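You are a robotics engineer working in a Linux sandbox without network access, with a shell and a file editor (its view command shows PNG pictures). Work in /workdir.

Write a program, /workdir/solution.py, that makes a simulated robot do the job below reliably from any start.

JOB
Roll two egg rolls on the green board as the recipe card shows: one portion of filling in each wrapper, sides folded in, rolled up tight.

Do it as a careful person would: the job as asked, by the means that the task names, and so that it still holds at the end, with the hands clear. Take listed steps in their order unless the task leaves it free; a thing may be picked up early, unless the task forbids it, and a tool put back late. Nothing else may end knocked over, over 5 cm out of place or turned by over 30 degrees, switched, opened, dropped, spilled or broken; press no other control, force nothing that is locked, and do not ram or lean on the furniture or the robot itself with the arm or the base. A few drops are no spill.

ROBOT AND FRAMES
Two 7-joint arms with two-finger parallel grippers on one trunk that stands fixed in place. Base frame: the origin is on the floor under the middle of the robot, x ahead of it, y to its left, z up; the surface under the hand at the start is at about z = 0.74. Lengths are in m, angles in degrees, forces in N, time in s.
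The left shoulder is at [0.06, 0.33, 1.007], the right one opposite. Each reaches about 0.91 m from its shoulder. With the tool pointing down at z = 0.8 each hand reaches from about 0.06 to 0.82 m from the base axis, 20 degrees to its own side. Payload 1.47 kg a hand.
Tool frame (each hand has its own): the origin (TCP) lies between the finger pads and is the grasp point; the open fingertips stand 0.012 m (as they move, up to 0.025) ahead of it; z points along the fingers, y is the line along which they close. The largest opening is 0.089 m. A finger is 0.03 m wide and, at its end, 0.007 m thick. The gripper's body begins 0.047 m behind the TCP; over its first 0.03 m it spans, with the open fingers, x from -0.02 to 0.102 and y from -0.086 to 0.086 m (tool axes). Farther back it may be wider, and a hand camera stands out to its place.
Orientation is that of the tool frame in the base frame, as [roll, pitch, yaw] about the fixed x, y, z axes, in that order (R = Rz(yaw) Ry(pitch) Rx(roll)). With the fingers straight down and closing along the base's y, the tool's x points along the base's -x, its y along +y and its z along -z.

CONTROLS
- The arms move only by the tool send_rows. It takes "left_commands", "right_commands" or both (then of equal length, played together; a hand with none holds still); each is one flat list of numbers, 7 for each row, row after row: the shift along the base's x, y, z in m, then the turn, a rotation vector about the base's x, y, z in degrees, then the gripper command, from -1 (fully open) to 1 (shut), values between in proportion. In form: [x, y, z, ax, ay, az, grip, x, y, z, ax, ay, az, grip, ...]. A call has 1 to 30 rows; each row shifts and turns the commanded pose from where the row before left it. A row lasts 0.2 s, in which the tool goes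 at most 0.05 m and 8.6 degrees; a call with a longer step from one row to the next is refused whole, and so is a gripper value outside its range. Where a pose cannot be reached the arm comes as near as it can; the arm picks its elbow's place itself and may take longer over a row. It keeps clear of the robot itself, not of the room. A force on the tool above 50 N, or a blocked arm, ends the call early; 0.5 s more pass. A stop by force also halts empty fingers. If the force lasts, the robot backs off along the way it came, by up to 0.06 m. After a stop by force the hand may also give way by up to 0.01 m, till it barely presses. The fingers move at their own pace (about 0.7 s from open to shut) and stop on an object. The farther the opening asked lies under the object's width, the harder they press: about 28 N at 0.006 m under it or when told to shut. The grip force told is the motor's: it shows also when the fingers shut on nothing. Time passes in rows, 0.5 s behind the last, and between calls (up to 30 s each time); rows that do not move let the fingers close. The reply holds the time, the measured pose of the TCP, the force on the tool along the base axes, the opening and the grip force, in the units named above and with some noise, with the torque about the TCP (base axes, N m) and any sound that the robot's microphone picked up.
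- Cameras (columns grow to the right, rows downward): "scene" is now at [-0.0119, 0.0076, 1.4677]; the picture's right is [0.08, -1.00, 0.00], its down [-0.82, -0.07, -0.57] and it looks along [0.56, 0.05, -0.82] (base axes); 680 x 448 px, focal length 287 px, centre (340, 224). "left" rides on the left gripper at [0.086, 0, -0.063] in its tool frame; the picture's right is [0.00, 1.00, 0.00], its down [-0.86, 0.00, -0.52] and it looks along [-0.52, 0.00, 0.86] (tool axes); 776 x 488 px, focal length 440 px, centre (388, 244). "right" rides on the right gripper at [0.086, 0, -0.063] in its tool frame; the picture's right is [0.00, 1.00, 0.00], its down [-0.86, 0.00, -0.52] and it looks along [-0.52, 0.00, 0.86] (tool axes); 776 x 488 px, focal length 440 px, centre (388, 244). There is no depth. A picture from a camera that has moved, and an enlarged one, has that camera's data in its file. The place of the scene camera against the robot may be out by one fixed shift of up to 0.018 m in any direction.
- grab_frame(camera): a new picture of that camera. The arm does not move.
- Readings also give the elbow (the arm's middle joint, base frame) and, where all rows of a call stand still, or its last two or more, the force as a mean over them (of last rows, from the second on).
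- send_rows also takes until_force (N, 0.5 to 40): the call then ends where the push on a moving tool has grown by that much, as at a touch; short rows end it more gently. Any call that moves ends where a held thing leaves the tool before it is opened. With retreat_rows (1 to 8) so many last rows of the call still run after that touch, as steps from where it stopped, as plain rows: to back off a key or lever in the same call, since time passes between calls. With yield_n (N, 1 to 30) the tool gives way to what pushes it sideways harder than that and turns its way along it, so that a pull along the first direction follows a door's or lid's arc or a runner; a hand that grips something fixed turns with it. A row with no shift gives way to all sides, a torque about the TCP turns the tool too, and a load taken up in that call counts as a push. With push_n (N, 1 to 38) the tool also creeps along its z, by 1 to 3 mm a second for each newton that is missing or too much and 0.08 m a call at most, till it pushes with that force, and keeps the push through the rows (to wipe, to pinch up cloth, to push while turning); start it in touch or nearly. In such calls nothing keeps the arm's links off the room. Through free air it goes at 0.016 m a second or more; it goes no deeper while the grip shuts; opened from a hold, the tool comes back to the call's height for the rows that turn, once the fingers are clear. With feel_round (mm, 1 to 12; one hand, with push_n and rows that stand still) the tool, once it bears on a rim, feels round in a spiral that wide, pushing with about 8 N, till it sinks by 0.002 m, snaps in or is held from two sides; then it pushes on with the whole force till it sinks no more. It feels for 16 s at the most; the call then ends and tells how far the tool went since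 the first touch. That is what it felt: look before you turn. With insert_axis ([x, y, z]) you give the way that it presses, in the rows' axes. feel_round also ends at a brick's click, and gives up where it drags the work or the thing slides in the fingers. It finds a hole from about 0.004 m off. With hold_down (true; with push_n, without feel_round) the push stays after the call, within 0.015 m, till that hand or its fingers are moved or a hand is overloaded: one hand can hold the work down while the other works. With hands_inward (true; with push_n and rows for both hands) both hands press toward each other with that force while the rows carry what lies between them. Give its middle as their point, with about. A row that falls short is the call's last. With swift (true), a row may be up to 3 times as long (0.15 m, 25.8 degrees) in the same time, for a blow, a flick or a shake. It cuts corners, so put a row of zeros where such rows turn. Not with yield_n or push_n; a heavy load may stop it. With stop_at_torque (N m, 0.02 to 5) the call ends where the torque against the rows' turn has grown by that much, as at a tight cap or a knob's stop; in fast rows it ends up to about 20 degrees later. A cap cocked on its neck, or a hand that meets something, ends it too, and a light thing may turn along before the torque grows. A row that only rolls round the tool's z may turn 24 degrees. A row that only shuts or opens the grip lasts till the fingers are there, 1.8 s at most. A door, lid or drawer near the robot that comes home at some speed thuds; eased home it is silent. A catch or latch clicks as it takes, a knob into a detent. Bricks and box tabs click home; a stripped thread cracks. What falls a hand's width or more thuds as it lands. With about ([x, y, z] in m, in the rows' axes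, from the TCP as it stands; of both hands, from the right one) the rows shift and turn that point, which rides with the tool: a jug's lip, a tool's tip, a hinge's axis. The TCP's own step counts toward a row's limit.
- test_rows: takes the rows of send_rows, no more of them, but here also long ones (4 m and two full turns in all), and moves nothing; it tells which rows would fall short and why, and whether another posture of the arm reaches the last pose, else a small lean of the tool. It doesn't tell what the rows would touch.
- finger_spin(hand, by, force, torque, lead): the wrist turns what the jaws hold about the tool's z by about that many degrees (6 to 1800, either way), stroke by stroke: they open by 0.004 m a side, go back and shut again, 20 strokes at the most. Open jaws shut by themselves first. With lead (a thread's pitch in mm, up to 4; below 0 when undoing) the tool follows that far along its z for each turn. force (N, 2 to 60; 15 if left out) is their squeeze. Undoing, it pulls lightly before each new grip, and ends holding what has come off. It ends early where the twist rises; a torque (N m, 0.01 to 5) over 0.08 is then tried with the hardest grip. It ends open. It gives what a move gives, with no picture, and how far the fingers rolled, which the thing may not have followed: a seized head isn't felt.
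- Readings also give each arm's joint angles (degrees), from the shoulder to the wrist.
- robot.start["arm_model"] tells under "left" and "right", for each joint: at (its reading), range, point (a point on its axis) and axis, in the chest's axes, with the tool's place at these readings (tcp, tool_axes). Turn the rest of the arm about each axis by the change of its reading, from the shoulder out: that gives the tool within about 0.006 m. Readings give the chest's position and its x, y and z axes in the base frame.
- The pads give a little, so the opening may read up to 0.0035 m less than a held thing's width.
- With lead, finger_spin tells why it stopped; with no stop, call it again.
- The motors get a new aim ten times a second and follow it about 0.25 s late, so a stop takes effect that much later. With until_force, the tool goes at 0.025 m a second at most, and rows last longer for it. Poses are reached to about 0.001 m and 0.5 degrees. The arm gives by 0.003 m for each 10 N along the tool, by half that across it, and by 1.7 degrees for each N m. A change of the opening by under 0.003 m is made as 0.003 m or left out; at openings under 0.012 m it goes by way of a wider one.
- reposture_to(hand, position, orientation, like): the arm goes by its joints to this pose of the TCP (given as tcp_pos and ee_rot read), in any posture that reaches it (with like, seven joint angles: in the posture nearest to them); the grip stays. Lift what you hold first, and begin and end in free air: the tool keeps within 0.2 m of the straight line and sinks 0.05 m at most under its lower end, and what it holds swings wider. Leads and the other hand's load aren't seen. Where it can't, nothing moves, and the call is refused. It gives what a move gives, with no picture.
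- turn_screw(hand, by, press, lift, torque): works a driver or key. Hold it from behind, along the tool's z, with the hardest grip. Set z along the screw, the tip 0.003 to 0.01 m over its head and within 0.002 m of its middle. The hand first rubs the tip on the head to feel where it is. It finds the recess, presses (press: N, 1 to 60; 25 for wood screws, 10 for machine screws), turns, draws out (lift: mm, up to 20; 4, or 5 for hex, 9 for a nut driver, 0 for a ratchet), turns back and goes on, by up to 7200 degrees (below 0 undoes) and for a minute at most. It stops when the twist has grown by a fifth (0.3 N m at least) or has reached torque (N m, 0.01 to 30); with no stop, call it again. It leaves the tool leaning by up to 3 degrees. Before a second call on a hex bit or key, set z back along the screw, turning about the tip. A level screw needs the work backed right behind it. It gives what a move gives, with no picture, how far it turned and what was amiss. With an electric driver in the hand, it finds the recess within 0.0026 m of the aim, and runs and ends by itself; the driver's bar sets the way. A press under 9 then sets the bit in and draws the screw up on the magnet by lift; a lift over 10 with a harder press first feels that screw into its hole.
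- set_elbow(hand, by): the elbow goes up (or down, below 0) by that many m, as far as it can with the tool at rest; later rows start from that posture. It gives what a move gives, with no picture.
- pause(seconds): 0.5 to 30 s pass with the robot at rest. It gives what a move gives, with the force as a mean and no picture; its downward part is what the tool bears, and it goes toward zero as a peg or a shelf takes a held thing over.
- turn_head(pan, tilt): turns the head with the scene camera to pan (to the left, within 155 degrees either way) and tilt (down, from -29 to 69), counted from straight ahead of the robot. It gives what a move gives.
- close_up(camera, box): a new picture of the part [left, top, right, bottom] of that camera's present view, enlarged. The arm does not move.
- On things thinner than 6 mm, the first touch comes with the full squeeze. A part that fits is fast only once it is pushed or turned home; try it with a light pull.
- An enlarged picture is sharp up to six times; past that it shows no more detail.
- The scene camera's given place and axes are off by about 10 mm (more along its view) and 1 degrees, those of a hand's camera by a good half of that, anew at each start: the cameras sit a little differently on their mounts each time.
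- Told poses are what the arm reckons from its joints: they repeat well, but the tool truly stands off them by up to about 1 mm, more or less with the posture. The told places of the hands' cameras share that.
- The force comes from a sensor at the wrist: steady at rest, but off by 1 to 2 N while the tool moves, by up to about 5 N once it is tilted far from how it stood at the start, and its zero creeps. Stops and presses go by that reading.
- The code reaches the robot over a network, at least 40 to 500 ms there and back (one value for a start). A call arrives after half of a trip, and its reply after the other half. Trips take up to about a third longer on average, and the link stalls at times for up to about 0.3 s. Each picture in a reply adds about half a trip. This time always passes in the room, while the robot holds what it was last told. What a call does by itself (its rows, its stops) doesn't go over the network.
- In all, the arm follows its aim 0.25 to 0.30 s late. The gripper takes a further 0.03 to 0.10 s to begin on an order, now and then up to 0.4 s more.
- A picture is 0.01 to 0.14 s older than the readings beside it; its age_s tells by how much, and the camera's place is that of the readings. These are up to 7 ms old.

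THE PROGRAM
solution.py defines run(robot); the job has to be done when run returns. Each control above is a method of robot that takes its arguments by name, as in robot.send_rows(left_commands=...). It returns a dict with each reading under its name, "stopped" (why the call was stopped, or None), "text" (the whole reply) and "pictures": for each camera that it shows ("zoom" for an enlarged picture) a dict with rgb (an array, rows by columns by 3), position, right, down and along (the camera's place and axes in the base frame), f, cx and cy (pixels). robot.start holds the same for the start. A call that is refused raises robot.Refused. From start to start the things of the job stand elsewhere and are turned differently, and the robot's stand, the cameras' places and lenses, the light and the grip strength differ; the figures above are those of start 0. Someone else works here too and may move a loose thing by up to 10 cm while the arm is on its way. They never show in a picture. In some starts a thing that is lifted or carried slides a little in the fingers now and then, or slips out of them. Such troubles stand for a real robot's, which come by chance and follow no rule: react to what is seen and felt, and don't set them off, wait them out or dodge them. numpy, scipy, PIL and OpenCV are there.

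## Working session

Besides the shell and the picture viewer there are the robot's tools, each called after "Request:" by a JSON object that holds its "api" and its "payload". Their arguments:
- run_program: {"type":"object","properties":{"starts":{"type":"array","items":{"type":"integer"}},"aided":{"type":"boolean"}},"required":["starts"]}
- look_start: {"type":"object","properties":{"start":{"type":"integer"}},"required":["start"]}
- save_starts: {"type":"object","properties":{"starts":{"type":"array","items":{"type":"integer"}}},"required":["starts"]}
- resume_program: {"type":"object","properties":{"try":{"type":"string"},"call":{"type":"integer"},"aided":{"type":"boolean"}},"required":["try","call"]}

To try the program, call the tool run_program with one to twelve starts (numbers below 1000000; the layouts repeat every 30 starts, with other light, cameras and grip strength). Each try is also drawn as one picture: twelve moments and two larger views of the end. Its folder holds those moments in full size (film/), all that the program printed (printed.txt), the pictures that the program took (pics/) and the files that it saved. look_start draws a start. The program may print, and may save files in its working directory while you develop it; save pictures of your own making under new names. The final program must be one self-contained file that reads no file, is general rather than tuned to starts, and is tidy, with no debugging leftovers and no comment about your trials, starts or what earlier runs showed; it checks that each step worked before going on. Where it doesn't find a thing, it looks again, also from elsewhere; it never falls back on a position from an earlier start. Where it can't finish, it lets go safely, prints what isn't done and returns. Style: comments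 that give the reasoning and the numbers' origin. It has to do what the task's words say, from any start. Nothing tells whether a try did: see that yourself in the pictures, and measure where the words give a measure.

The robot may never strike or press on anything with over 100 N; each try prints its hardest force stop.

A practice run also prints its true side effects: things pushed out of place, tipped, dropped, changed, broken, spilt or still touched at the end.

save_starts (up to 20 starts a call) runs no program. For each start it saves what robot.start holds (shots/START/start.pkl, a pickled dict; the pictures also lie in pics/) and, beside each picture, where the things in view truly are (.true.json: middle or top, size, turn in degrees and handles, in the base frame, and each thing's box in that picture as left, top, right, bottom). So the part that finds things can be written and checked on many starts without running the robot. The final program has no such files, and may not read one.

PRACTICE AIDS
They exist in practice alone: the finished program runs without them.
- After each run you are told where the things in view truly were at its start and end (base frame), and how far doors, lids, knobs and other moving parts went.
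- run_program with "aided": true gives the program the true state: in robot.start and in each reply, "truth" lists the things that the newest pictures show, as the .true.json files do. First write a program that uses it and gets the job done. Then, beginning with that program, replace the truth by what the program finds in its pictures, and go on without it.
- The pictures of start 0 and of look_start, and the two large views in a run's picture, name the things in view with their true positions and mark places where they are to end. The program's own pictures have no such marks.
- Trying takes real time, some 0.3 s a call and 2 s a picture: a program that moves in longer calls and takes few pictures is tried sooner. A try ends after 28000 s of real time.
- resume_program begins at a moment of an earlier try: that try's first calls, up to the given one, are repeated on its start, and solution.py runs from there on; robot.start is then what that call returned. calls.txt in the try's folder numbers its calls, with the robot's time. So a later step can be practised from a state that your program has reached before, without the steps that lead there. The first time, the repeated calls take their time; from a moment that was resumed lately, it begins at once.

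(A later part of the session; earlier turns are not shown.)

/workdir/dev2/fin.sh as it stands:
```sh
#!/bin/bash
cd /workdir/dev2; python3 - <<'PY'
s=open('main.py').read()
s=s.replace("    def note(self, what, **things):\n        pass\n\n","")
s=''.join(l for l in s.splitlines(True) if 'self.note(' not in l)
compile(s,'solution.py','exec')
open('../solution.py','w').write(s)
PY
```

```bash
cd /workdir/dev2; cat devlayer.py; cp main.py main_v11.py; ./fin.sh; grep -v '^free' ../runs/106_start250/log.txt | cut -c1-170 | head -90
```

```text
# ======================================================== dev layer (logging only)
import pickle, time, traceback
LOG = open('log.txt', 'a')
def log(*a): print(*a, file=LOG, flush=True)
def r3(x, n=3): return np.round(np.array(x, float), n).tolist()

class Spy:
    def __init__(s, robot): s.r = robot; s.start = robot.start; s.Refused = robot.Refused; s.truth = None; s.n = 0; s.pic = None
    def __getattr__(s, name):
        def call(**kw):
            r = getattr(s.r, name)(**kw); s.n += 1
            if name in ('grab_frame', 'close_up'):
                s.truth = r.get('truth'); s.pic = list(r['pictures'].values())[0]
            if name == 'send_rows':
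                h = 'left' if 'left_commands' in kw else 'right'
                log('   .%d t=%s %s n=%d %s p=%s F=%s w=%s g=%s %s %s' % (s.n, r['time'], h[0], len(kw[h + '_commands']) // 7, 'P' if 'push_n' in kw else 'U' if 'until_force' in kw else '-', r[h + '_tcp_pos'], r[h + '_contact_force'], r[h + '_width'], r[h + '_grasp_force'], (r['stopped'] or '')[:60], r.get('sound') or ''))
            return r
        return call

class DevCook(Cook):
    count = 0; tag = 'x'; watch = True
    def near(s, name, p):
        ts = [t for t in (s.robot.truth or []) if name in t['name'] and np.linalg.norm((np.array(t['centre']) - p)[:2]) < 0.13]
        return min(ts, key=lambda t: np.linalg.norm(np.array(t['centre']) - p), default=None)
    def keep(s, name):
        cv2.imwrite(name + '.jpg', np.ascontiguousarray(np.array(s.robot.pic['rgb'], np.uint8)[..., ::-1]))
    def note(s, what, **k):
        out = ''
        f = k.get('frame')
        if what in ('calibrated', 'sheet'):
            t = s.near('wrapper', f.origin); out = 'miss %.4f z %.4f' % (k['miss'], BOARD_Z)
            if t: out += ' err %s' % r3(f.local(np.array(t['own_corners']).mean(0)), 4)
            if what == 'calibrated': out += ' mount %s' % r3(k['hand'].mount, 4)
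        elif what in ('filling', 'placed'):
            t = s.near('pork', f.origin)
            if t: out = 'err %s yawerr %.1f tilt %s' % (r3(f.local(np.array(t['centre'])), 4), nearest_turn(t['yaw'] + 90 - f.yaw, 0, 180), t['tilt'])
            if what == 'placed': out += ' off %s skew %.1f' % (r3(k['off'], 4), k['skew'])
        elif what in ('grip', 'pinch'): out = 'w %s g %s' % (k['hand'].read('width'), k['hand'].read('grasp_force'))
        elif what == 'packet':
            p = k['packet']; s.count += 1; name = '%s%02d' % (s.tag, s.count); s.keep(name)
            out = '%s at %s yaw %.1f L %.3f W %.3f tail %.3f' % (name, r3(s.board.local(p.frame.origin)), p.frame.yaw, p.length, p.width, p.tail_off)
            if p.pink is not None: out += ' pink %s n%d' % (r3(np.percentile(p.pink[:, 0], [5, 95])), len(p.pink))
            t = s.near('pork', p.frame.origin); w = s.near('wrapper', p.frame.at(p.length / 2))
            if t: out += ' | core %s skew %.0f tilt %s' % (r3(p.frame.local(np.array(t['centre']))), nearest_turn(t['yaw'] + 90 - p.frame.yaw, 0, 180), t['tilt'])
            if w: out += ' | far %s top %.3f open %s' % (r3(p.frame.local(np.array(w['own_corners'])[2:].mean(0))), w['top_z'] - BOARD_Z, w['lies_open'])
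            if w and t: out += ' ears %s' % r3([[*(p.frame.local(np.array(c)) - p.frame.local(np.array(t['centre']))), c[2] - BOARD_Z] for c in w['own_corners'][:2]])
        elif what == 'free':
            h = k['hand']; s.free = h.read('contact_force'), h.read('torque'); out = '%s q %s E %s' % (h.side, r3(h.read('joint angles'), 0), r3(h.read('elbow'), 2))
        elif what == 'lane':
            h = k['hand']; out = '%s near %s turn %.0f strain %.3f' % (h.side, r3(s.board.local(f.origin)), f.yaw - s.board.yaw, s.strain(h, f, k['length']))
        elif what == 'stroke':
            h = k['hand']; F = h.read('contact_force') - s.free[0]; T = h.read('torque') - s.free[1]
            x = -(T @ f.v + 0.008 * (F @ f.u)) / max(F[2], 1)
            out = 'tcp %.3f z %.4f F %.1f %.1f %.1f contact %.3f (%.3f) side %.3f' % (f.local(h.pos)[0], k['height'], F @ f.u, F @ f.v, F[2], f.local(h.pos)[0] + x, x, T @ f.u / max(F[2], 1))
            if s.watch:
                s.robot.grab_frame(camera=h.side)
                t = s.near('pork', h.pos); w = s.near('wrapper', h.pos)
                if t: out += ' | core %.3f z %.3f tilt %s skew %.0f' % (f.local(np.array(t['centre']))[0], t['centre'][2] - BOARD_Z, t['tilt'], nearest_turn(t['yaw'] + 90 - f.yaw, 0, 180))
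                if w: out += ' far %.3f' % f.local(np.array(w['own_corners'])[2:].mean(0))[0]
        else: out = ' '.join('%s=%s' % kv for kv in k.items())
        log(what, '#%d' % s.robot.n, out)
    def fold_sides(s, index):
        s.tag = 'RL'[index]; s.count = 0; s.index = index; log('==', s.tag)
        return super().fold_sides(index)

def run(robot):
    cook = COOK(Spy(robot))
    try:
        cook.work()
    except GiveUp as trouble:
        print(f'Not done: {trouble}')
    except Exception:
        print(traceback.format_exc())
    cook.clear()
COOK = DevCook
   .1 t=6.0 l n=27 - p=[0.2701, 0.5298, 1.02] F=[0.3, -0.1, -0.2] w=0.0888 g=0.0  
   .2 t=12.1 r n=27 - p=[0.2699, -0.5313, 1.0197] F=[0.0, -0.1, 0.2] w=0.0888 g=0.0  
   .4 t=15.9 l n=14 - p=[0.3939, 0.2627, 0.9688] F=[0.0, -0.1, -0.1] w=0.0888 g=0.2  
   .6 t=19.0 l n=12 - p=[0.3869, 0.2569, 0.9684] F=[0.0, -0.2, -0.4] w=0.0888 g=0.0  
   .8 t=22.4 l n=13 - p=[0.3916, 0.2489, 0.9686] F=[-0.1, 0.0, -0.4] w=0.0888 g=0.1  
calibrated #9 miss 0.0006 z 0.7520 err [-0.0002, 0.0005] mount [-0.0061, -0.0031, -0.0026, 0.0049, -0.0079, -0.0007]
   .10 t=25.5 l n=11 - p=[0.2696, 0.53, 1.0197] F=[-0.2, -0.3, -0.2] w=0.0888 g=0.1  
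   .11 t=29.5 r n=17 - p=[0.3736, 0.0379, 0.968] F=[0.0, -0.2, 0.1] w=0.0888 g=0.0  
   .13 t=32.7 r n=12 - p=[0.3751, 0.0288, 0.9688] F=[-0.1, -0.1, 0.2] w=0.0888 g=0.0  
   .15 t=36.1 r n=13 - p=[0.3837, 0.0271, 0.969] F=[-0.1, 0.0, 0.2] w=0.0888 g=0.0  
calibrated #16 miss 0.0008 z 0.7520 err [-0.001, -0.0] mount [0.0044, 0.005, -0.0005, -0.0045, 0.001, -0.0014]
   .17 t=40.7 r n=19 - p=[0.2697, -0.5303, 1.0201] F=[0.4, -0.3, -0.2] w=0.0888 g=0.0  
   .18 t=43.4 l n=10 - p=[0.3851, 0.2548, 0.967] F=[0.1, 0.0, -0.2] w=0.0888 g=0.0  
sheet #19 miss 0.0005 z 0.7520 err [-0.0001, 0.0004]
   .20 t=46.2 l n=10 - p=[0.2698, 0.5302, 1.0202] F=[0.2, -0.2, -0.4] w=0.0888 g=0.1  
   .21 t=49.8 r n=15 - p=[0.4554, -0.2508, 0.8547] F=[0.1, -0.2, 0.2] w=0.0888 g=0.0  
filling #22 err [-0.0012, 0.0021] yawerr 1.3 tilt 0
   .23 t=51.2 r n=3 - p=[0.4526, -0.263, 0.8043] F=[0.2, 0.0, 0.6] w=0.0483 g=0.1  
   .24 t=53.6 r n=17 U p=[0.4524, -0.2623, 0.7911] F=[0.0, 0.1, 0.3] w=0.0483 g=0.0 stopped in row 9 (right hand): the force on the tool changed 
   .25 t=54.4 r n=1 - p=[0.4528, -0.2627, 0.7932] F=[0.0, 0.1, 0.0] w=0.0483 g=0.0  
   .26 t=55.2 r n=1 - p=[0.4529, -0.2631, 0.7932] F=[-0.1, -0.1, 0.0] w=0.0456 g=0.1  
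   .27 t=56.5 r n=3 - p=[0.4525, -0.2634, 0.8535] F=[-0.3, -0.3, 0.3] w=0.0456 g=0.0  
   .28 t=60.7 r n=18 - p=[0.2706, -0.5302, 1.0196] F=[-0.3, 0.2, 0.2] w=0.0888 g=0.0  
   .29 t=63.3 l n=10 - p=[0.3873, 0.2659, 0.9667] F=[-0.1, 0.0, 0.0] w=0.0888 g=0.1  
sheet #30 miss 0.0005 z 0.7520 err [-0.0001, 0.0008]
   .31 t=66.2 l n=10 - p=[0.2692, 0.5305, 1.0212] F=[-0.5, -0.3, 0.0] w=0.0888 g=0.1  
   .33 t=70.3 r n=16 - p=[0.5228, -0.2427, 0.8544] F=[0.1, -0.2, 0.1] w=0.0888 g=0.0  
filling #34 err [-0.0027, 0.0024] yawerr -1.9 tilt 1
   .35 t=71.7 r n=3 - p=[0.5248, -0.2554, 0.8044] F=[0.5, 0.1, 0.3] w=0.0481 g=0.1  
   .36 t=75.1 r n=17 U p=[0.5251, -0.2554, 0.7821] F=[0.1, -0.2, 0.1] w=0.0481 g=0.2 stopped in row 14 (right hand): the force on the tool change 
   .37 t=75.9 r n=1 - p=[0.5251, -0.2556, 0.7841] F=[0.1, -0.3, 0.2] w=0.0481 g=0.0  
   .38 t=77.3 r n=1 - p=[0.5251, -0.2556, 0.784] F=[0.0, -0.3, 0.3] w=0.0447 g=0.0  
   .39 t=78.7 r n=4 - p=[0.5246, -0.2563, 0.8443] F=[0.3, 0.0, 0.2] w=0.0447 g=0.0  
   .40 t=83.3 r n=20 - p=[0.2698, -0.5292, 1.0205] F=[0.1, 0.0, 0.1] w=0.0888 g=0.1  
   .41 t=86.0 l n=10 - p=[0.3872, 0.265, 0.9675] F=[-0.1, -0.1, -0.4] w=0.0888 g=0.0  
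sheet #42 miss 0.0005 z 0.7520 err [-0.0001, 0.0003]
   .43 t=88.8 l n=10 - p=[0.2708, 0.5303, 1.0197] F=[-0.2, -0.4, -0.1] w=0.0888 g=0.1  
   .45 t=93.0 r n=16 - p=[0.5237, -0.2436, 0.8549] F=[0.3, 0.2, 0.3] w=0.0888 g=0.0  
filling #46 err [-0.0025, 0.0022] yawerr -1.1 tilt 1
   .47 t=94.3 r n=3 - p=[0.5247, -0.2562, 0.8041] F=[0.1, -0.1, 0.1] w=0.0477 g=0.1  
   .48 t=97.7 r n=17 U p=[0.5252, -0.2563, 0.7815] F=[-0.1, 0.1, 0.6] w=0.0477 g=0.0 stopped in row 14 (right hand): the force on the tool change 
   .49 t=98.6 r n=1 - p=[0.5248, -0.2563, 0.7832] F=[0.4, -0.4, -0.2] w=0.0477 g=0.0  
   .50 t=99.9 r n=1 - p=[0.5249, -0.2562, 0.7833] F=[0.1, -0.2, 0.2] w=0.0447 g=0.1  
   .51 t=101.1 r n=3 - p=[0.5243, -0.2563, 0.8434] F=[0.0, 0.0, 0.0] w=0.0447 g=0.1  
   .52 t=105.6 r n=19 - p=[0.2698, -0.5306, 1.0207] F=[-0.1, 0.2, 0.1] w=0.0888 g=0.1  
   .53 t=108.2 l n=10 - p=[0.3874, 0.2655, 0.9674] F=[0.0, 0.5, -0.2] w=0.0888 g=0.1  
sheet #54 miss 0.0005 z 0.7520 err [-0.0001, -0.0001]
   .55 t=111.0 l n=10 - p=[0.2698, 0.531, 1.0196] F=[0.3, -0.2, -0.1] w=0.0888 g=0.0  
   .57 t=115.0 r n=15 - p=[0.5229, -0.2436, 0.8563] F=[-0.2, -0.2, 0.3] w=0.0888 g=0.1  
filling #58 err [-0.0023, 0.0019] yawerr -1.4 tilt 1
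   .59 t=116.4 r n=3 - p=[0.5234, -0.2548, 0.8034] F=[-0.1, 0.3, -0.2] w=0.0483 g=0.0  
   .60 t=119.3 r n=16 U p=[0.5237, -0.2556, 0.7848] F=[0.0, 0.1, 0.1] w=0.0483 g=0.1 stopped in row 12 (right hand): the force on the tool change 
   .61 t=120.1 r n=1 - p=[0.5237, -0.2553, 0.7868] F=[-0.3, -0.3, -0.2] w=0.0483 g=0.1  
   .62 t=121.5 r n=1 - p=[0.5238, -0.2553, 0.7868] F=[-0.4, -0.2, 0.0] w=0.0451 g=0.1  
   .63 t=122.7 r n=3 - p=[0.5229, -0.255, 0.8471] F=[-0.2, -0.1, 0.2] w=0.0451 g=0.1  
   .64 t=127.1 r n=19 - p=[0.2698, -0.5308, 1.0204] F=[0.1, 0.0, 0.1] w=0.0888 g=0.1  
   .65 t=129.7 l n=10 - p=[0.3877, 0.2669, 0.9679] F=[0.0, 0.2, -0.1] w=0.0888 g=0.1  
sheet #66 miss 0.0009 z 0.7520 err [0.0003, 0.0005]
   .67 t=132.6 l n=10 - p=[0.27, 0.5301, 1.0194] F=[0.0, -0.2, -0.2] w=0.0888 g=0.0  
   .69 t=136.8 r n=16 - p=[0.5233, -0.2439, 0.855] F=[-0.2, -0.2, 0.1] w=0.0888 g=0.1  
filling #70 err [-0.0023, 0.0018] yawerr -1.1 tilt 1
   .71 t=138.1 r n=3 - p=[0.5246, -0.255, 0.8044] F=[-0.1, 0.1, 0.5] w=0.0483 g=0.0  
   .72 t=141.6 r n=17 U p=[0.5251, -0.255, 0.7809] F=[0.1, -0.1, 0.2] w=0.0483 g=0.1 stopped in row 14 (right hand): the force on the tool change 
   .73 t=142.4 r n=1 - p=[0.5251, -0.2555, 0.783] F=[0.1, -0.3, 0.5] w=0.0483 g=0.1  
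   .74 t=143.7 r n=1 - p=[0.5252, -0.2555, 0.783] F=[0.2, -0.4, 0.7] w=0.0451 g=0.2  
   .75 t=144.9 r n=3 - p=[0.5246, -0.2559, 0.8434] F=[-0.1, 0.1, 0.0] w=0.0451 g=0.1  
   .76 t=149.4 r n=19 - p=[0.27, -0.5298, 1.0207] F=[-0.3, 0.1, 0.1] w=0.0888 g=0.0  
   .77 t=152.0 l n=10 - p=[0.386, 0.2654, 0.9674] F=[0.0, 0.4, -0.2] w=0.0888 g=0.0  
sheet #78 miss 0.0006 z 0.7520 err [0.0003, 0.0002]
   .79 t=154.9 l n=10 - p=[0.2705, 0.5313, 1.0202] F=[0.1, -0.1, -0.2] w=0.0888 g=0.0  
   .81 t=158.8 r n=15 - p=[0.5221, -0.2436, 0.8555] F=[0.2, -0.4, 0.3] w=0.0888 g=0.1  
filling #82 err [-0.0024, 0.0023] yawerr -1.0 tilt 1
   .83 t=160.2 r n=3 - p=[0.5244, -0.2555, 0.8037] F=[-0.2, 0.1, 0.3] w=0.0483 g=0.0  
   .84 t=163.5 r n=16 U p=[0.5247, -0.2558, 0.7811] F=[0.3, -0.1, 0.3] w=0.0483 g=0.1 stopped in row 13 (right hand): the force on the tool change 
   .85 t=164.3 r n=1 - p=[0.5248, -0.2566, 0.7832] F=[0.1, -0.3, 0.2] w=0.0483 g=0.0  
   .86 t=165.7 r n=1 - p=[0.5248, -0.2561, 0.7832] F=[0.0, -0.1, 0.2] w=0.0456 g=0.0  
   .87 t=166.9 r n=3 - p=[0.5241, -0.2566, 0.8436] F=[0.4, -0.4, -0.1] w=0.0456 g=0.1  
   .88 t=171.3 r n=19 - p=[0.2709, -0.5291, 1.0197] F=[0.2, -0.1, 0.4] w=0.0884 g=0.0  
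   .89 t=173.9 l n=10 - p=[0.3866, 0.2658, 0.9672] F=[0.1, 0.0, -0.4] w=0.0888 g=0.0  
sheet #90 miss 0.0006 z 0.7520 err [0.0001, 0.0002]
   .91 t=176.8 l n=10 - p=[0.2701, 0.5304, 1.0203] F=[0.0, -0.2, 0.3] w=0.0888 g=0.1  
   .93 t=180.9 r n=16 - p=[0.5229, -0.2429, 0.8539] F=[-0.1, -0.5, 0.6] w=0.0884 g=0.1  
filling #94 err [-0.0026, 0.0022] yawerr -1.7 tilt 1
   .95 t=182.3 r n=3 - p=[0.5247, -0.2557, 0.8049] F=[0.2, -0.2, 0.1] w=0.0483 g=0.0  
   .96 t=185.9 r n=17 U p=[0.5254, -0.2563, 0.7807] F=[-0.5, -0.1, 0.5] w=0.0483 g=0.0 stopped in row 15 (right hand): the force on the tool change 
   .97 t=186.7 r n=1 - p=[0.5249, -0.2562, 0.783] F=[0.1, -0.1, 0.0] w=0.0483 g=0.0  
   .98 t=188.1 r n=1 - p=[0.525, -0.2567, 0.7829] F=[0.2, 0.0, 0.4] w=0.0456 g=0.1  
   .99 t=189.3 r n=3 - p=[0.5251, -0.2571, 0.8425] F=[0.0, -0.7, 0.8] w=0.0456 g=0.0  
   .100 t=193.9 r n=20 - p=[0.2703, -0.5296, 1.0208] F=[0.2, 0.0, 0.1] w=0.0888 g=0.1  
   .101 t=196.5 l n=10 - p=[0.387, 0.2659, 0.9672] F=[0.2, -0.1, -0.4] w=0.0888 g=0.1  
```

```bash
cd /workdir/dev2; grep -v '^   \.' ../runs/106_start272/log.txt | grep -v '^free' | cut -c1-200 | sed -n '/== L/,$p' | head -120; cat first.py
```

```text
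== L
sheet #174 miss 0.0005 z 0.7520 err [0.0007, 0.0007]
placed #174 err [-0.0004, -0.0005] yawerr -0.9 tilt 0 off [0.0005, -0.001] skew 0.0
pinch #179 w 0.0028 g 23.3
pinch #189 w 0.0028 g 23.4
packet #194 L01 at [-0.115, 0.123] yaw 1.4 L 0.221 W 0.105 tail 0.000 pink [0.023, 0.046] n697 | core [0.034, -0.0] skew -1 tilt 0 | far [0.219, -0.001] top 0.049 open 0.51 ears [[-0.015, 0.016, 0.049
lane #205 left near [-0.134, 0.013] turn 30 strain 0.000
packet #215 L02 at [-0.129, 0.018] yaw 30.5 L 0.212 W 0.104 tail -0.001 pink [0.013, 0.036] n883 | core [0.026, -0.001] skew -2 tilt 0 | far [0.213, -0.001] top 0.051 open 0.52 ears [[-0.012, 0.017, 0
bare #215 right=0.017 left=0.016
tuck #220 height=0.002777115570195554 force=[-0.1 -0.7  5.7]
packet #223 L03 at [-0.128, 0.017] yaw 30.8 L 0.210 W 0.106 tail 0.001 pink [0.015, 0.039] n923 | core [0.028, -0.0] skew 0 tilt 6 | far [0.21, 0.0] top 0.037 open 0.51 ears [[-0.025, 0.028, 0.033], [
stroke #228 tcp -0.020 z 0.0244 F -3.2 1.3 10.8 contact -0.005 (0.016) side 0.006
stroke #229 tcp 0.021 z 0.0254 F -0.4 0.3 10.6 contact 0.023 (0.002) side 0.002
stroke #230 tcp 0.061 z 0.0226 F -1.6 1.3 13.5 contact 0.043 (-0.018) side 0.020
stroke #231 tcp 0.098 z 0.0148 F -3.9 0.3 14.0 contact 0.052 (-0.046) side 0.017
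stroke #232 tcp 0.111 z 0.0167 F -1.9 1.0 14.5 contact 0.065 (-0.046) side 0.008
packet #236 L04 at [-0.082, 0.039] yaw 30.8 L 0.162 W 0.133 tail 0.005 | core [0.036, 0.003] skew 4 tilt 142 | far [0.164, 0.005] top 0.035 open 0.41 ears [[0.024, 0.05, 0.013], [0.011, -0.068, 0.004]
seam #236 seam=0.162
stroke #241 tcp -0.017 z 0.0247 F -1.9 -0.3 4.1 contact -0.012 (0.004) side 0.025
stroke #242 tcp 0.020 z 0.0137 F -6.9 0.4 11.8 contact -0.077 (-0.097) side 0.000
abort #242 done=8 sliding=True
stroke #242 tcp 0.020 z 0.0137 F -6.9 0.4 11.8 contact -0.077 (-0.097) side 0.000
packet #246 L05 at [-0.055, 0.055] yaw 25.1 L 0.164 W 0.138 tail 0.007 pink [0.042, 0.06] n1815 | core [0.049, 0.002] skew 5 tilt 178 | far [0.166, 0.008] top 0.031 open 0.42 ears [[0.014, 0.054, 0.00
seam #246 seam=0.164
lane #246 left near [-0.091, 0.036] turn 27 strain 0.000
packet #257 L06 at [-0.089, 0.037] yaw 27.9 L 0.164 W 0.139 tail 0.006 pink [0.041, 0.06] n1895 | core [0.049, 0.002] skew 4 tilt 177 | far [0.165, 0.007] top 0.031 open 0.42 ears [[0.013, 0.053, 0.00
stroke #262 tcp -0.014 z 0.0252 F 1.6 0.7 10.7 contact -0.002 (0.012) side 0.016
stroke #263 tcp 0.024 z 0.0261 F -1.3 2.0 12.2 contact 0.018 (-0.006) side 0.004
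stroke #264 tcp 0.063 z 0.0185 F 0.9 0.6 4.4 contact 0.040 (-0.023) side -0.017
stroke #265 tcp 0.100 z 0.0131 F -4.9 -0.1 12.8 contact 0.043 (-0.057) side 0.016
abort #265 done=24 sliding=True
stroke #265 tcp 0.100 z 0.0131 F -4.9 -0.1 12.8 contact 0.043 (-0.057) side 0.016
packet #269 L07 at [-0.036, 0.07] yaw 23.2 L 0.120 W 0.126 tail 0.003 | core [0.051, -0.001] skew 8 tilt 2 | far [0.119, 0.002] top 0.042 open 0.3 ears [[-0.014, 0.046, 0.005], [0.01, -0.06, 0.001]]
seam #269 seam=0.12
stroke #273 tcp -0.019 z 0.0217 F 0.2 -0.3 1.4 contact -0.072 (-0.053) side 0.007
packet #276 L08 at [-0.036, 0.07] yaw 23.2 L 0.120 W 0.124 tail 0.002 | core [0.051, -0.002] skew 8 tilt 2 | far [0.12, 0.002] top 0.042 open 0.3 ears [[-0.014, 0.046, 0.006], [0.01, -0.06, 0.001]]
seam #276 seam=0.12
stroke #280 tcp -0.019 z 0.0213 F -0.0 0.2 0.8 contact -0.033 (-0.014) side 0.017
packet #283 L09 at [-0.036, 0.07] yaw 23.2 L 0.121 W 0.123 tail 0.003 | core [0.051, -0.001] skew 8 tilt 2 | far [0.12, 0.002] top 0.042 open 0.3 ears [[-0.013, 0.046, 0.006], [0.01, -0.06, 0.001]]
seam #283 seam=0.121
stroke #287 tcp -0.019 z 0.0216 F -0.7 0.4 1.9 contact -0.020 (-0.001) side 0.030
packet #290 L10 at [-0.037, 0.07] yaw 23.2 L 0.121 W 0.121 tail 0.002 | core [0.051, -0.002] skew 6 tilt 1 | far [0.12, 0.002] top 0.041 open 0.31 ears [[-0.012, 0.046, 0.006], [0.014, -0.059, 0.001]]
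seam #290 seam=0.121
stroke #294 tcp -0.019 z 0.0229 F -0.4 0.1 1.0 contact 0.028 (0.047) side 0.025
packet #297 L11 at [-0.037, 0.07] yaw 23.2 L 0.122 W 0.120 tail 0.002 | core [0.051, -0.002] skew 6 tilt 1 | far [0.121, 0.001] top 0.041 open 0.31 ears [[-0.013, 0.044, 0.005], [0.015, -0.06, 0.001]]
seam #297 seam=0.122
stroke #301 tcp -0.019 z 0.0219 F -0.3 0.0 1.5 contact -0.013 (0.006) side 0.027
packet #304 L12 at [-0.038, 0.071] yaw 23.2 L 0.122 W 0.120 tail 0.001 | core [0.051, -0.002] skew 5 tilt 1 | far [0.121, 0.001] top 0.041 open 0.31 ears [[-0.013, 0.044, 0.005], [0.015, -0.059, 0.001
seam #304 seam=0.122
stroke #308 tcp -0.019 z 0.0220 F -0.9 0.0 1.6 contact 0.004 (0.022) side 0.026
packet #311 L13 at [-0.038, 0.071] yaw 23.2 L 0.122 W 0.120 tail 0.001 | core [0.051, -0.002] skew 5 tilt 1 | far [0.12, 0.001] top 0.041 open 0.31 ears [[-0.013, 0.044, 0.005], [0.016, -0.059, 0.001]
seam #311 seam=0.122
stroke #315 tcp -0.019 z 0.0221 F -0.8 0.2 1.5 contact 0.013 (0.032) side 0.032
packet #318 L14 at [-0.038, 0.071] yaw 23.2 L 0.122 W 0.120 tail 0.001 | core [0.051, -0.002] skew 5 tilt 0 | far [0.12, 0.001] top 0.040 open 0.31 ears [[-0.013, 0.044, 0.005], [0.016, -0.06, 0.001]]
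seam #318 seam=0.122
stroke #322 tcp -0.019 z 0.0221 F -0.6 -0.2 1.4 contact 0.005 (0.024) side 0.030
packet #325 L15 at [-0.037, 0.071] yaw 23.2 L 0.122 W 0.120 tail 0.002 | core [0.051, -0.002] skew 5 tilt 1 | far [0.12, 0.001] top 0.040 open 0.31 ears [[-0.013, 0.044, 0.005], [0.016, -0.06, 0.001]]
seam #325 seam=0.122
stroke #329 tcp -0.019 z 0.0221 F -0.9 0.0 2.3 contact -0.025 (-0.006) side 0.023
packet #332 L16 at [-0.037, 0.07] yaw 23.2 L 0.121 W 0.120 tail 0.002 | core [0.051, -0.002] skew 5 tilt 1 | far [0.12, 0.002] top 0.040 open 0.31 ears [[-0.013, 0.044, 0.005], [0.016, -0.06, 0.001]]
seam #332 seam=0.121
stroke #336 tcp -0.018 z 0.0229 F -0.4 -0.1 1.5 contact -0.006 (0.012) side 0.025
packet #339 L17 at [-0.037, 0.071] yaw 23.2 L 0.121 W 0.120 tail 0.002 | core [0.051, -0.002] skew 5 tilt 1 | far [0.12, 0.002] top 0.040 open 0.31 ears [[-0.013, 0.044, 0.005], [0.016, -0.059, 0.001]
seam #339 seam=0.121
stroke #344 tcp -0.018 z 0.0209 F -2.4 1.8 11.3 contact -0.058 (-0.040) side 0.018
stroke #345 tcp 0.018 z 0.0173 F -6.1 -0.5 10.5 contact -0.059 (-0.078) side 0.018
abort #345 done=4 sliding=True
stroke #345 tcp 0.018 z 0.0173 F -6.1 -0.5 10.5 contact -0.059 (-0.078) side 0.018
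moved #349 old=[0.56690043 0.21583732 0.752     ] count=6344
moved #353 new=[0.58703848 0.21837846 0.752     ]
packet #353 L18 at [-0.028, 0.083] yaw 20.3 L 0.124 W 0.118 tail -0.003 | far [0.122, -0.005] top 0.041 open 0.3
seam #353 seam=0.124
packet #357 L19 at [0.063, -0.174] yaw -9.4 L 0.055 W 0.126 tail -0.000 | core [0.03, -0.006] skew 0 tilt 158 | far [0.028, 0.008] top 0.038 open 0.14 ears [[0.014, 0.03, 0.009], [0.016, -0.03, 0.013]
import re,glob,sys
import numpy as np
for f in sorted(sum([glob.glob(f'/workdir/runs/{r}_start*/log.txt') for r in sys.argv[1:]],[])):
    L=open(f).read().split('\n')
    last=None; st=[]; hand='?'; tuck=''
    for l in L:
        if l.startswith('free'): hand=l.split()[2][0]
        t=re.match(r'tuck #\d+ height=(\S+)',l)
        if t: tuck='%.0f'%(1000*float(t[1]))
        m=re.match(r'packet #(\d+) (\w+) at \[([-\d.]+), ([-\d.]+)\] yaw ([-\d.]+) L ([\d.]+) W ([\d.]+).*core \[([-\d.]+), ([-\d.]+)\] skew (\S+) tilt (\d+).*top ([\d.]+) open ([\d.]+)',l)
        if m:
            if st and last and float(last[6])>0.185:
                p=re.search(r'pink \[(\S+), (\S+)\]',last[0])
                print(f.split('/')[3][:3],f.split('/')[3][9:],last[2],'#'+last[1],hand,'yaw%4.0f'%float(last[5]),'tk',tuck,'core',last[8][2:],'e%+.0f'%(1000*(float(p[2])-0.012-float(last[8])) if p else 99),'t',last[11],'-> L',m[6][2:],'W',m[7][2:],'core',m[8][2:],'t',m[11],'PINK' if 'pink' in m[0] else '','z',' '.join('%.0f'%(1000*s[0]) for s in st),'N',' '.join('%.0f'%s[2] for s in st),'Fx',' '.join('%.0f'%s[1] for s in st),'s',' '.join('%.0f'%(1000*s[3]) for s in st))
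            last=m; st=[]
        s=re.match(r'stroke #\d+ tcp (\S+) z (\S+) F (\S+) (\S+) (\S+) .*side (\S+)',l)
        if s: st.append((float(s[2]),float(s[3]),float(s[5]) or 1,float(s[6])))
```

```bash
cd /workdir/dev2; cat crop.py; python3 crop.py 106 3 272L03 272L04 272L05 249L03 249L04 249L05; python3 first.py 106 | cut -c1-200
```

```text
import sys,cv2,numpy as np
run,cols=sys.argv[1],int(sys.argv[2]); tiles=[]
import re
for a in sys.argv[3:]:
    m=re.match(r'(\d+)([RL]\d\d)',a); im=cv2.imread('/workdir/runs/%s_start%s/%s.jpg'%(run,m[1],m[2]))
    im=im[130:450,228:548].copy(); cv2.putText(im,a,(4,16),0,.55,(0,0,255),2); tiles.append(im)
while len(tiles)%cols: tiles.append(np.zeros_like(tiles[0]))
cv2.imwrite('/tmp/m.png',np.vstack([np.hstack(tiles[i:i+cols]) for i in range(0,len(tiles),cols)]))
106 182 R03 #118 l yaw  -0 tk 3 core 028 e+0 t 4 -> L 152 W 116 core 024 t 172  z 25 26 25 15 15 N 12 12 10 15 15 Fx -3 -2 1 -6 -6 s 9 0 16 6 6
106 182 L03 #207 l yaw  30 tk 5 core 027 e+0 t 2 -> L 156 W 117 core 026 t 178  z 25 26 25 15 15 N 10 10 13 14 14 Fx -2 -2 -2 -4 -3 s 6 5 17 -1 -5
106 223 R03 #135 l yaw   9 tk 3 core 03 e+1 t 4 -> L 153 W 116 core 026 t 179  z 25 26 26 14 15 N 10 12 11 12 16 Fx -2 -2 1 -4 -6 s 8 -5 15 6 -6
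106 223 L03 #227 r yaw  37 tk 3 core 03 e-3 t 4 -> L 160 W 122 core 033 t 155  z 25 27 23 16 17 N 12 13 10 15 15 Fx -4 -2 1 -5 -3 s -7 -8 -3 -4 6
106 246 R03 #119 l yaw  -0 tk 3 core 029 e+1 t 2 -> L 156 W 126 core 028 t 164  z 25 26 22 17 16 N 12 14 12 12 13 Fx -3 -2 -1 -2 -2 s 10 10 24 -3 0
106 246 L03 #213 r yaw  14 tk 3 core 029 e+0 t 5 -> L 152 W 118 core 025 t 178  z 25 26 26 15 15 N 10 12 14 13 13 Fx -2 -2 0 -3 -3 s -11 -12 -15 -4 2
106 249 R03 #125 r yaw -10 tk 3 core 026 e-1 t 1 -> L 157 W 119 core 029 t 179  z 25 26 25 14 15 N 18 12 11 14 16 Fx -3 0 2 -3 -5 s -11 -1 -1 -8 -8
106 249 L03 #217 r yaw  19 tk 2 core 026 e+0 t 2 -> L 165 W 132 core 032 t 159 PINK z 25 26 20 16 16 N 12 12 7 13 12 Fx -3 -2 1 -1 -1 s -10 -18 -26 7 2
106 271 R03 #122 l yaw  -5 tk 3 core 028 e+0 t 2 -> L 154 W 116 core 026 t 177  z 25 27 26 15 16 N 11 13 11 14 13 Fx -3 -2 0 -5 -4 s 8 -12 8 17 2
106 271 L03 #212 l yaw  25 tk 3 core 026 e+0 t 2 -> L 156 W 126 core 031 t 169  z 25 26 26 14 15 N 10 13 15 13 14 Fx -2 -2 -2 -3 -5 s 6 -7 19 13 5
106 272 R03 #133 l yaw   0 tk 2 core 027 e-1 t 4 -> L 153 W 112 core 028 t 176  z 25 26 24 14 14 N 10 11 13 10 15 Fx -2 -1 0 -2 -5 s 7 5 13 12 -8
106 272 L03 #223 l yaw  31 tk 3 core 028 e-1 t 6 -> L 162 W 133 core 036 t 142  z 24 25 23 15 17 N 11 11 14 14 14 Fx -3 -0 -2 -4 -2 s 6 2 20 17 8
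106 273 R03 #124 l yaw  -7 tk 3 core 027 e+1 t 2 -> L 156 W 117 core 026 t 173  z 24 26 24 15 15 N 10 12 10 13 13 Fx -3 -2 -1 -4 -6 s 4 2 13 8 2
106 273 L03 #214 l yaw  22 tk 4 core 026 e+1 t 1 -> L 161 W 123 core 028 t 156  z 25 26 22 16 17 N 12 10 10 14 16 Fx -2 -1 -0 -5 -4 s 2 -0 9 2 -12
106 274 R03 #117 l yaw  -6 tk 3 core 029 e+2 t 2 -> L 160 W 122 core 029 t 162  z 25 26 21 16 16 N 11 13 7 14 14 Fx -2 -2 1 -5 -5 s 8 -5 -1 1 1
106 274 L03 #227 l yaw  12 tk 4 core 028 e+2 t 3 -> L 152 W 116 core 024 t 178  z 25 26 26 15 16 N 14 13 12 16 13 Fx -3 -3 1 -3 -3 s 4 -7 6 1 -6
106 275 R03 #116 l yaw  -3 tk 3 core 029 e+1 t 1 -> L 153 W 118 core 024 t 175  z 25 26 24 16 16 N 11 11 9 11 14 Fx -2 -3 1 -1 -2 s 6 -14 -10 5 -4
106 275 L03 #206 l yaw  26 tk 4 core 028 e+1 t 3 -> L 154 W 116 core 027 t 167  z 25 26 24 17 17 N 12 11 12 13 12 Fx -3 -2 -0 -2 -2 s 4 -13 22 -3 -5
106 276 R03 #131 l yaw  -0 tk 4 core 028 e+0 t 2 -> L 153 W 119 core 025 t 177  z 25 27 26 14 15 N 15 11 10 14 14 Fx -4 -1 1 -4 -5 s 11 -6 17 9 4
106 276 L03 #223 r yaw  14 tk 3 core 028 e-2 t 2 -> L 155 W 115 core 03 t 178  z 25 27 25 15 16 N 10 12 14 11 15 Fx -3 -1 0 -2 -4 s -9 -7 -3 1 -0
106 277 R03 #104 l yaw  -2 tk 2 core 028 e+1 t 2 -> L 154 W 116 core 024 t 177  z 24 26 22 16 16 N 10 12 8 14 13 Fx -2 -2 0 -4 -4 s 5 -16 8 7 -4
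106 277 L03 #195 r yaw  11 tk 4 core 028 e+0 t 1 -> L 154 W 114 core 026 t 177  z 26 27 27 15 16 N 10 12 12 14 14 Fx -3 -2 2 -4 -5 s -10 -27 -12 -1 4
```

View /tmp/m.png

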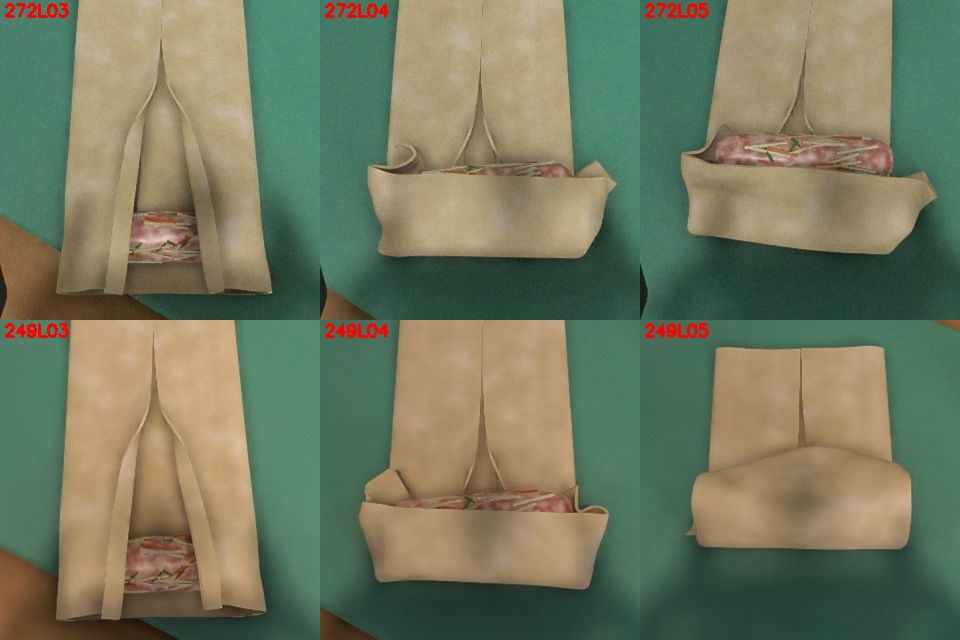

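```bash
cd /workdir/dev2; python3 crop.py 106 4 272R04 223L04 273L04 274R04 246R04 271L04 277R04 275L04; for s in 223 273 274 246 271 249; do grep -E '^packet' ../runs/106_start$s/log.txt | grep -E ' [RL]0[4-7] ' | sed -E 's/at \[[^]]*\] //; s/ ears.*//' | cut -c1-150 | sed "s/^packet/$s/"; done
```

```text
223 #148 R04 yaw 9.2 L 0.153 W 0.116 tail -0.001 | core [0.026, -0.003] skew -0 tilt 179 | far [0.154, -0.001] top 0.035 open 0.38
223 #161 R05 yaw 9.2 L 0.090 W 0.122 tail -0.002 | core [0.023, -0.004] skew -0 tilt 3 | far [0.09, -0.002] top 0.035 open 0.23
223 #172 R06 yaw 9.2 L 0.054 W 0.119 tail -0.001 | core [0.025, -0.002] skew 1 tilt 168 | far [0.033, 0.001] top 0.040 open 0.12
223 #240 L04 yaw 37.6 L 0.160 W 0.122 tail -0.001 | core [0.033, -0.003] skew -2 tilt 155 | far [0.163, -0.003] top 0.034 open 0.4
223 #253 L05 yaw 30.5 L 0.161 W 0.122 tail -0.001 | core [0.033, -0.003] skew -2 tilt 155 | far [0.163, -0.003] top 0.034 open 0.4
223 #266 L06 yaw 30.5 L 0.097 W 0.121 tail -0.001 | core [0.027, -0.005] skew -2 tilt 31 | far [0.098, -0.003] top 0.040 open 0.25
223 #279 L07 yaw 27.6 L 0.056 W 0.126 tail -0.000 | core [0.029, -0.006] skew -1 tilt 136 | far [0.039, -0.001] top 0.043 open 0.14
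273 #137 R04 yaw -11.6 L 0.156 W 0.117 tail 0.007 | core [0.026, -0.003] skew 6 tilt 173 | far [0.155, 0.011] top 0.035 open 0.38
273 #150 R05 yaw -9.8 L 0.094 W 0.120 tail 0.004 | core [0.022, -0.002] skew -0 tilt 7 | far [0.093, 0.006] top 0.037 open 0.24
273 #161 R06 yaw -8.0 L 0.054 W 0.124 tail 0.001 | core [0.025, -0.004] skew 0 tilt 164 | far [0.035, 0.006] top 0.041 open 0.13
273 #227 L04 yaw 22.3 L 0.161 W 0.123 tail 0.005 | core [0.028, -0.0] skew -2 tilt 156 | far [0.16, 0.005] top 0.034 open 0.4
273 #240 L05 yaw 18.9 L 0.098 W 0.124 tail 0.007 | core [0.022, -0.001] skew 2 tilt 31 | far [0.095, 0.011] top 0.039 open 0.25
273 #253 L06 yaw 17.8 L 0.056 W 0.128 tail 0.005 | core [0.026, -0.003] skew -4 tilt 136 | far [0.033, 0.01] top 0.042 open 0.14
273 #255 L07 yaw -8.0 L 0.052 W 0.124 tail 0.001 | core [0.025, -0.004] skew 0 tilt 164 | far [0.036, 0.006] top 0.041 open 0.13
274 #129 R04 yaw -5.5 L 0.160 W 0.122 tail 0.004 | core [0.029, 0.0] skew 1 tilt 162 | far [0.159, 0.006] top 0.035 open 0.39
274 #142 R05 yaw -6.5 L 0.096 W 0.121 tail 0.003 | core [0.023, -0.001] skew 0 tilt 26 | far [0.094, 0.006] top 0.038 open 0.24
274 #154 R06 yaw -7.4 L 0.050 W 0.127 tail 0.002 | core [0.023, -0.001] skew 2 tilt 141 | far [0.039, 0.007] top 0.045 open 0.12
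274 #164 R07 yaw -7.4 L 0.048 W 0.128 tail 0.001 | core [0.023, -0.001] skew 2 tilt 145 | far [0.038, 0.007] top 0.044 open 0.12
274 #240 L04 yaw 9.3 L 0.152 W 0.116 tail -0.001 | core [0.024, -0.003] skew 2 tilt 178 | far [0.152, 0.002] top 0.036 open 0.38
274 #253 L05 yaw 9.3 L 0.090 W 0.120 tail -0.000 | core [0.023, -0.002] skew 1 tilt 4 | far [0.09, 0.003] top 0.035 open 0.23
274 #263 L06 yaw 11.5 L 0.086 W 0.121 tail 0.000 | core [0.024, -0.001] skew -0 tilt 7 | far [0.086, 0.002] top 0.037 open 0.22
274 #274 L07 yaw 4.7 L 0.086 W 0.120 tail -0.000 | core [0.023, -0.002] skew 0 tilt 6 | far [0.085, 0.001] top 0.037 open 0.22
246 #132 R04 yaw -4.0 L 0.156 W 0.126 tail 0.003 | core [0.028, 0.004] skew -2 tilt 164 | far [0.155, 0.003] top 0.037 open 0.39
246 #145 R05 yaw -4.0 L 0.100 W 0.123 tail 0.002 | core [0.024, 0.001] skew -0 tilt 5 | far [0.099, 0.002] top 0.039 open 0.25
246 #158 R06 yaw -5.3 L 0.051 W 0.128 tail 0.002 | core [0.023, 0.002] skew -1 tilt 164 | far [0.038, 0.004] top 0.040 open 0.13
246 #226 L04 yaw 11.8 L 0.152 W 0.118 tail -0.004 | core [0.025, -0.003] skew -4 tilt 178 | far [0.153, -0.004] top 0.034 open 0.38
246 #239 L05 yaw 10.3 L 0.093 W 0.122 tail -0.002 | core [0.023, -0.003] skew -0 tilt 6 | far [0.091, -0.001] top 0.037 open 0.23
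246 #250 L06 yaw 10.3 L 0.060 W 0.119 tail 0.001 | core [0.03, -0.001] skew -0 tilt 165 | far [0.028, 0.01] top 0.038 open 0.14
246 #257 L07 yaw -5.3 L 0.048 W 0.128 tail 0.002 | core [0.022, 0.002] skew -1 tilt 164 | far [0.037, 0.004] top 0.040 open 0.13
271 #135 R04 yaw -5.2 L 0.154 W 0.116 tail 0.001 | core [0.026, -0.0] skew 2 tilt 177 | far [0.153, 0.001] top 0.038 open 0.38
271 #148 R05 yaw -5.2 L 0.089 W 0.124 tail -0.000 | core [0.022, -0.0] skew 0 tilt 18 | far [0.087, -0.0] top 0.036 open 0.22
271 #159 R06 yaw -4.1 L 0.054 W 0.120 tail -0.000 | core [0.025, -0.002] skew 0 tilt 127 | far [0.023, -0.0] top 0.039 open 0.12
271 #225 L04 yaw 21.9 L 0.156 W 0.126 tail 0.007 | core [0.031, 0.002] skew 2 tilt 169 | far [0.156, 0.008] top 0.039 open 0.4
271 #238 L05 yaw 21.9 L 0.089 W 0.132 tail 0.007 | core [0.025, 0.002] skew 3 tilt 36 | far [0.087, 0.009] top 0.039 open 0.23
271 #249 L06 yaw 23.1 L 0.051 W 0.132 tail 0.001 | core [0.024, 0.0] skew -0 tilt 115 | far [0.033, 0.006] top 0.048 open 0.13
271 #251 L07 yaw -4.1 L 0.052 W 0.121 tail -0.000 | core [0.026, -0.002] skew 0 tilt 127 | far [0.024, -0.001] top 0.039 open 0.12
249 #138 R04 yaw -6.2 L 0.157 W 0.119 tail -0.006 | core [0.029, -0.001] skew -2 tilt 179 | far [0.16, -0.01] top 0.039 open 0.39
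249 #151 R05 yaw -8.3 L 0.095 W 0.124 tail -0.005 | core [0.023, -0.002] skew 1 tilt 16 | far [0.094, -0.006] top 0.038 open 0.24
249 #162 R06 yaw -8.3 L 0.052 W 0.126 tail 0.001 pink [0.01, 0.04] n612 | core [0.026, 0.001] skew -2 tilt 175 | far [0.047, 0.002] top 0.043 open 
249 #230 L04 yaw 16.5 L 0.165 W 0.132 tail 0.004 pink [0.037, 0.048] n805 | core [0.032, 0.001] skew 6 tilt 159 | far [0.167, 0.004] top 0.036 open
249 #242 L05 yaw 16.5 L 0.124 W 0.119 tail 0.001 pink [0.007, 0.029] n432 | core [0.031, -0.002] skew 5 tilt 31 | far [0.126, -0.001] top 0.041 ope
249 #255 L06 yaw 12.7 L 0.125 W 0.118 tail -0.000 | core [0.03, -0.002] skew 5 tilt 33 | far [0.126, -0.002] top 0.042 open 0.32
249 #268 L07 yaw 11.1 L 0.077 W 0.144 tail -0.001 | core [0.027, 0.001] skew 7 tilt 149 | far [0.078, -0.005] top 0.040 open 0.2
```

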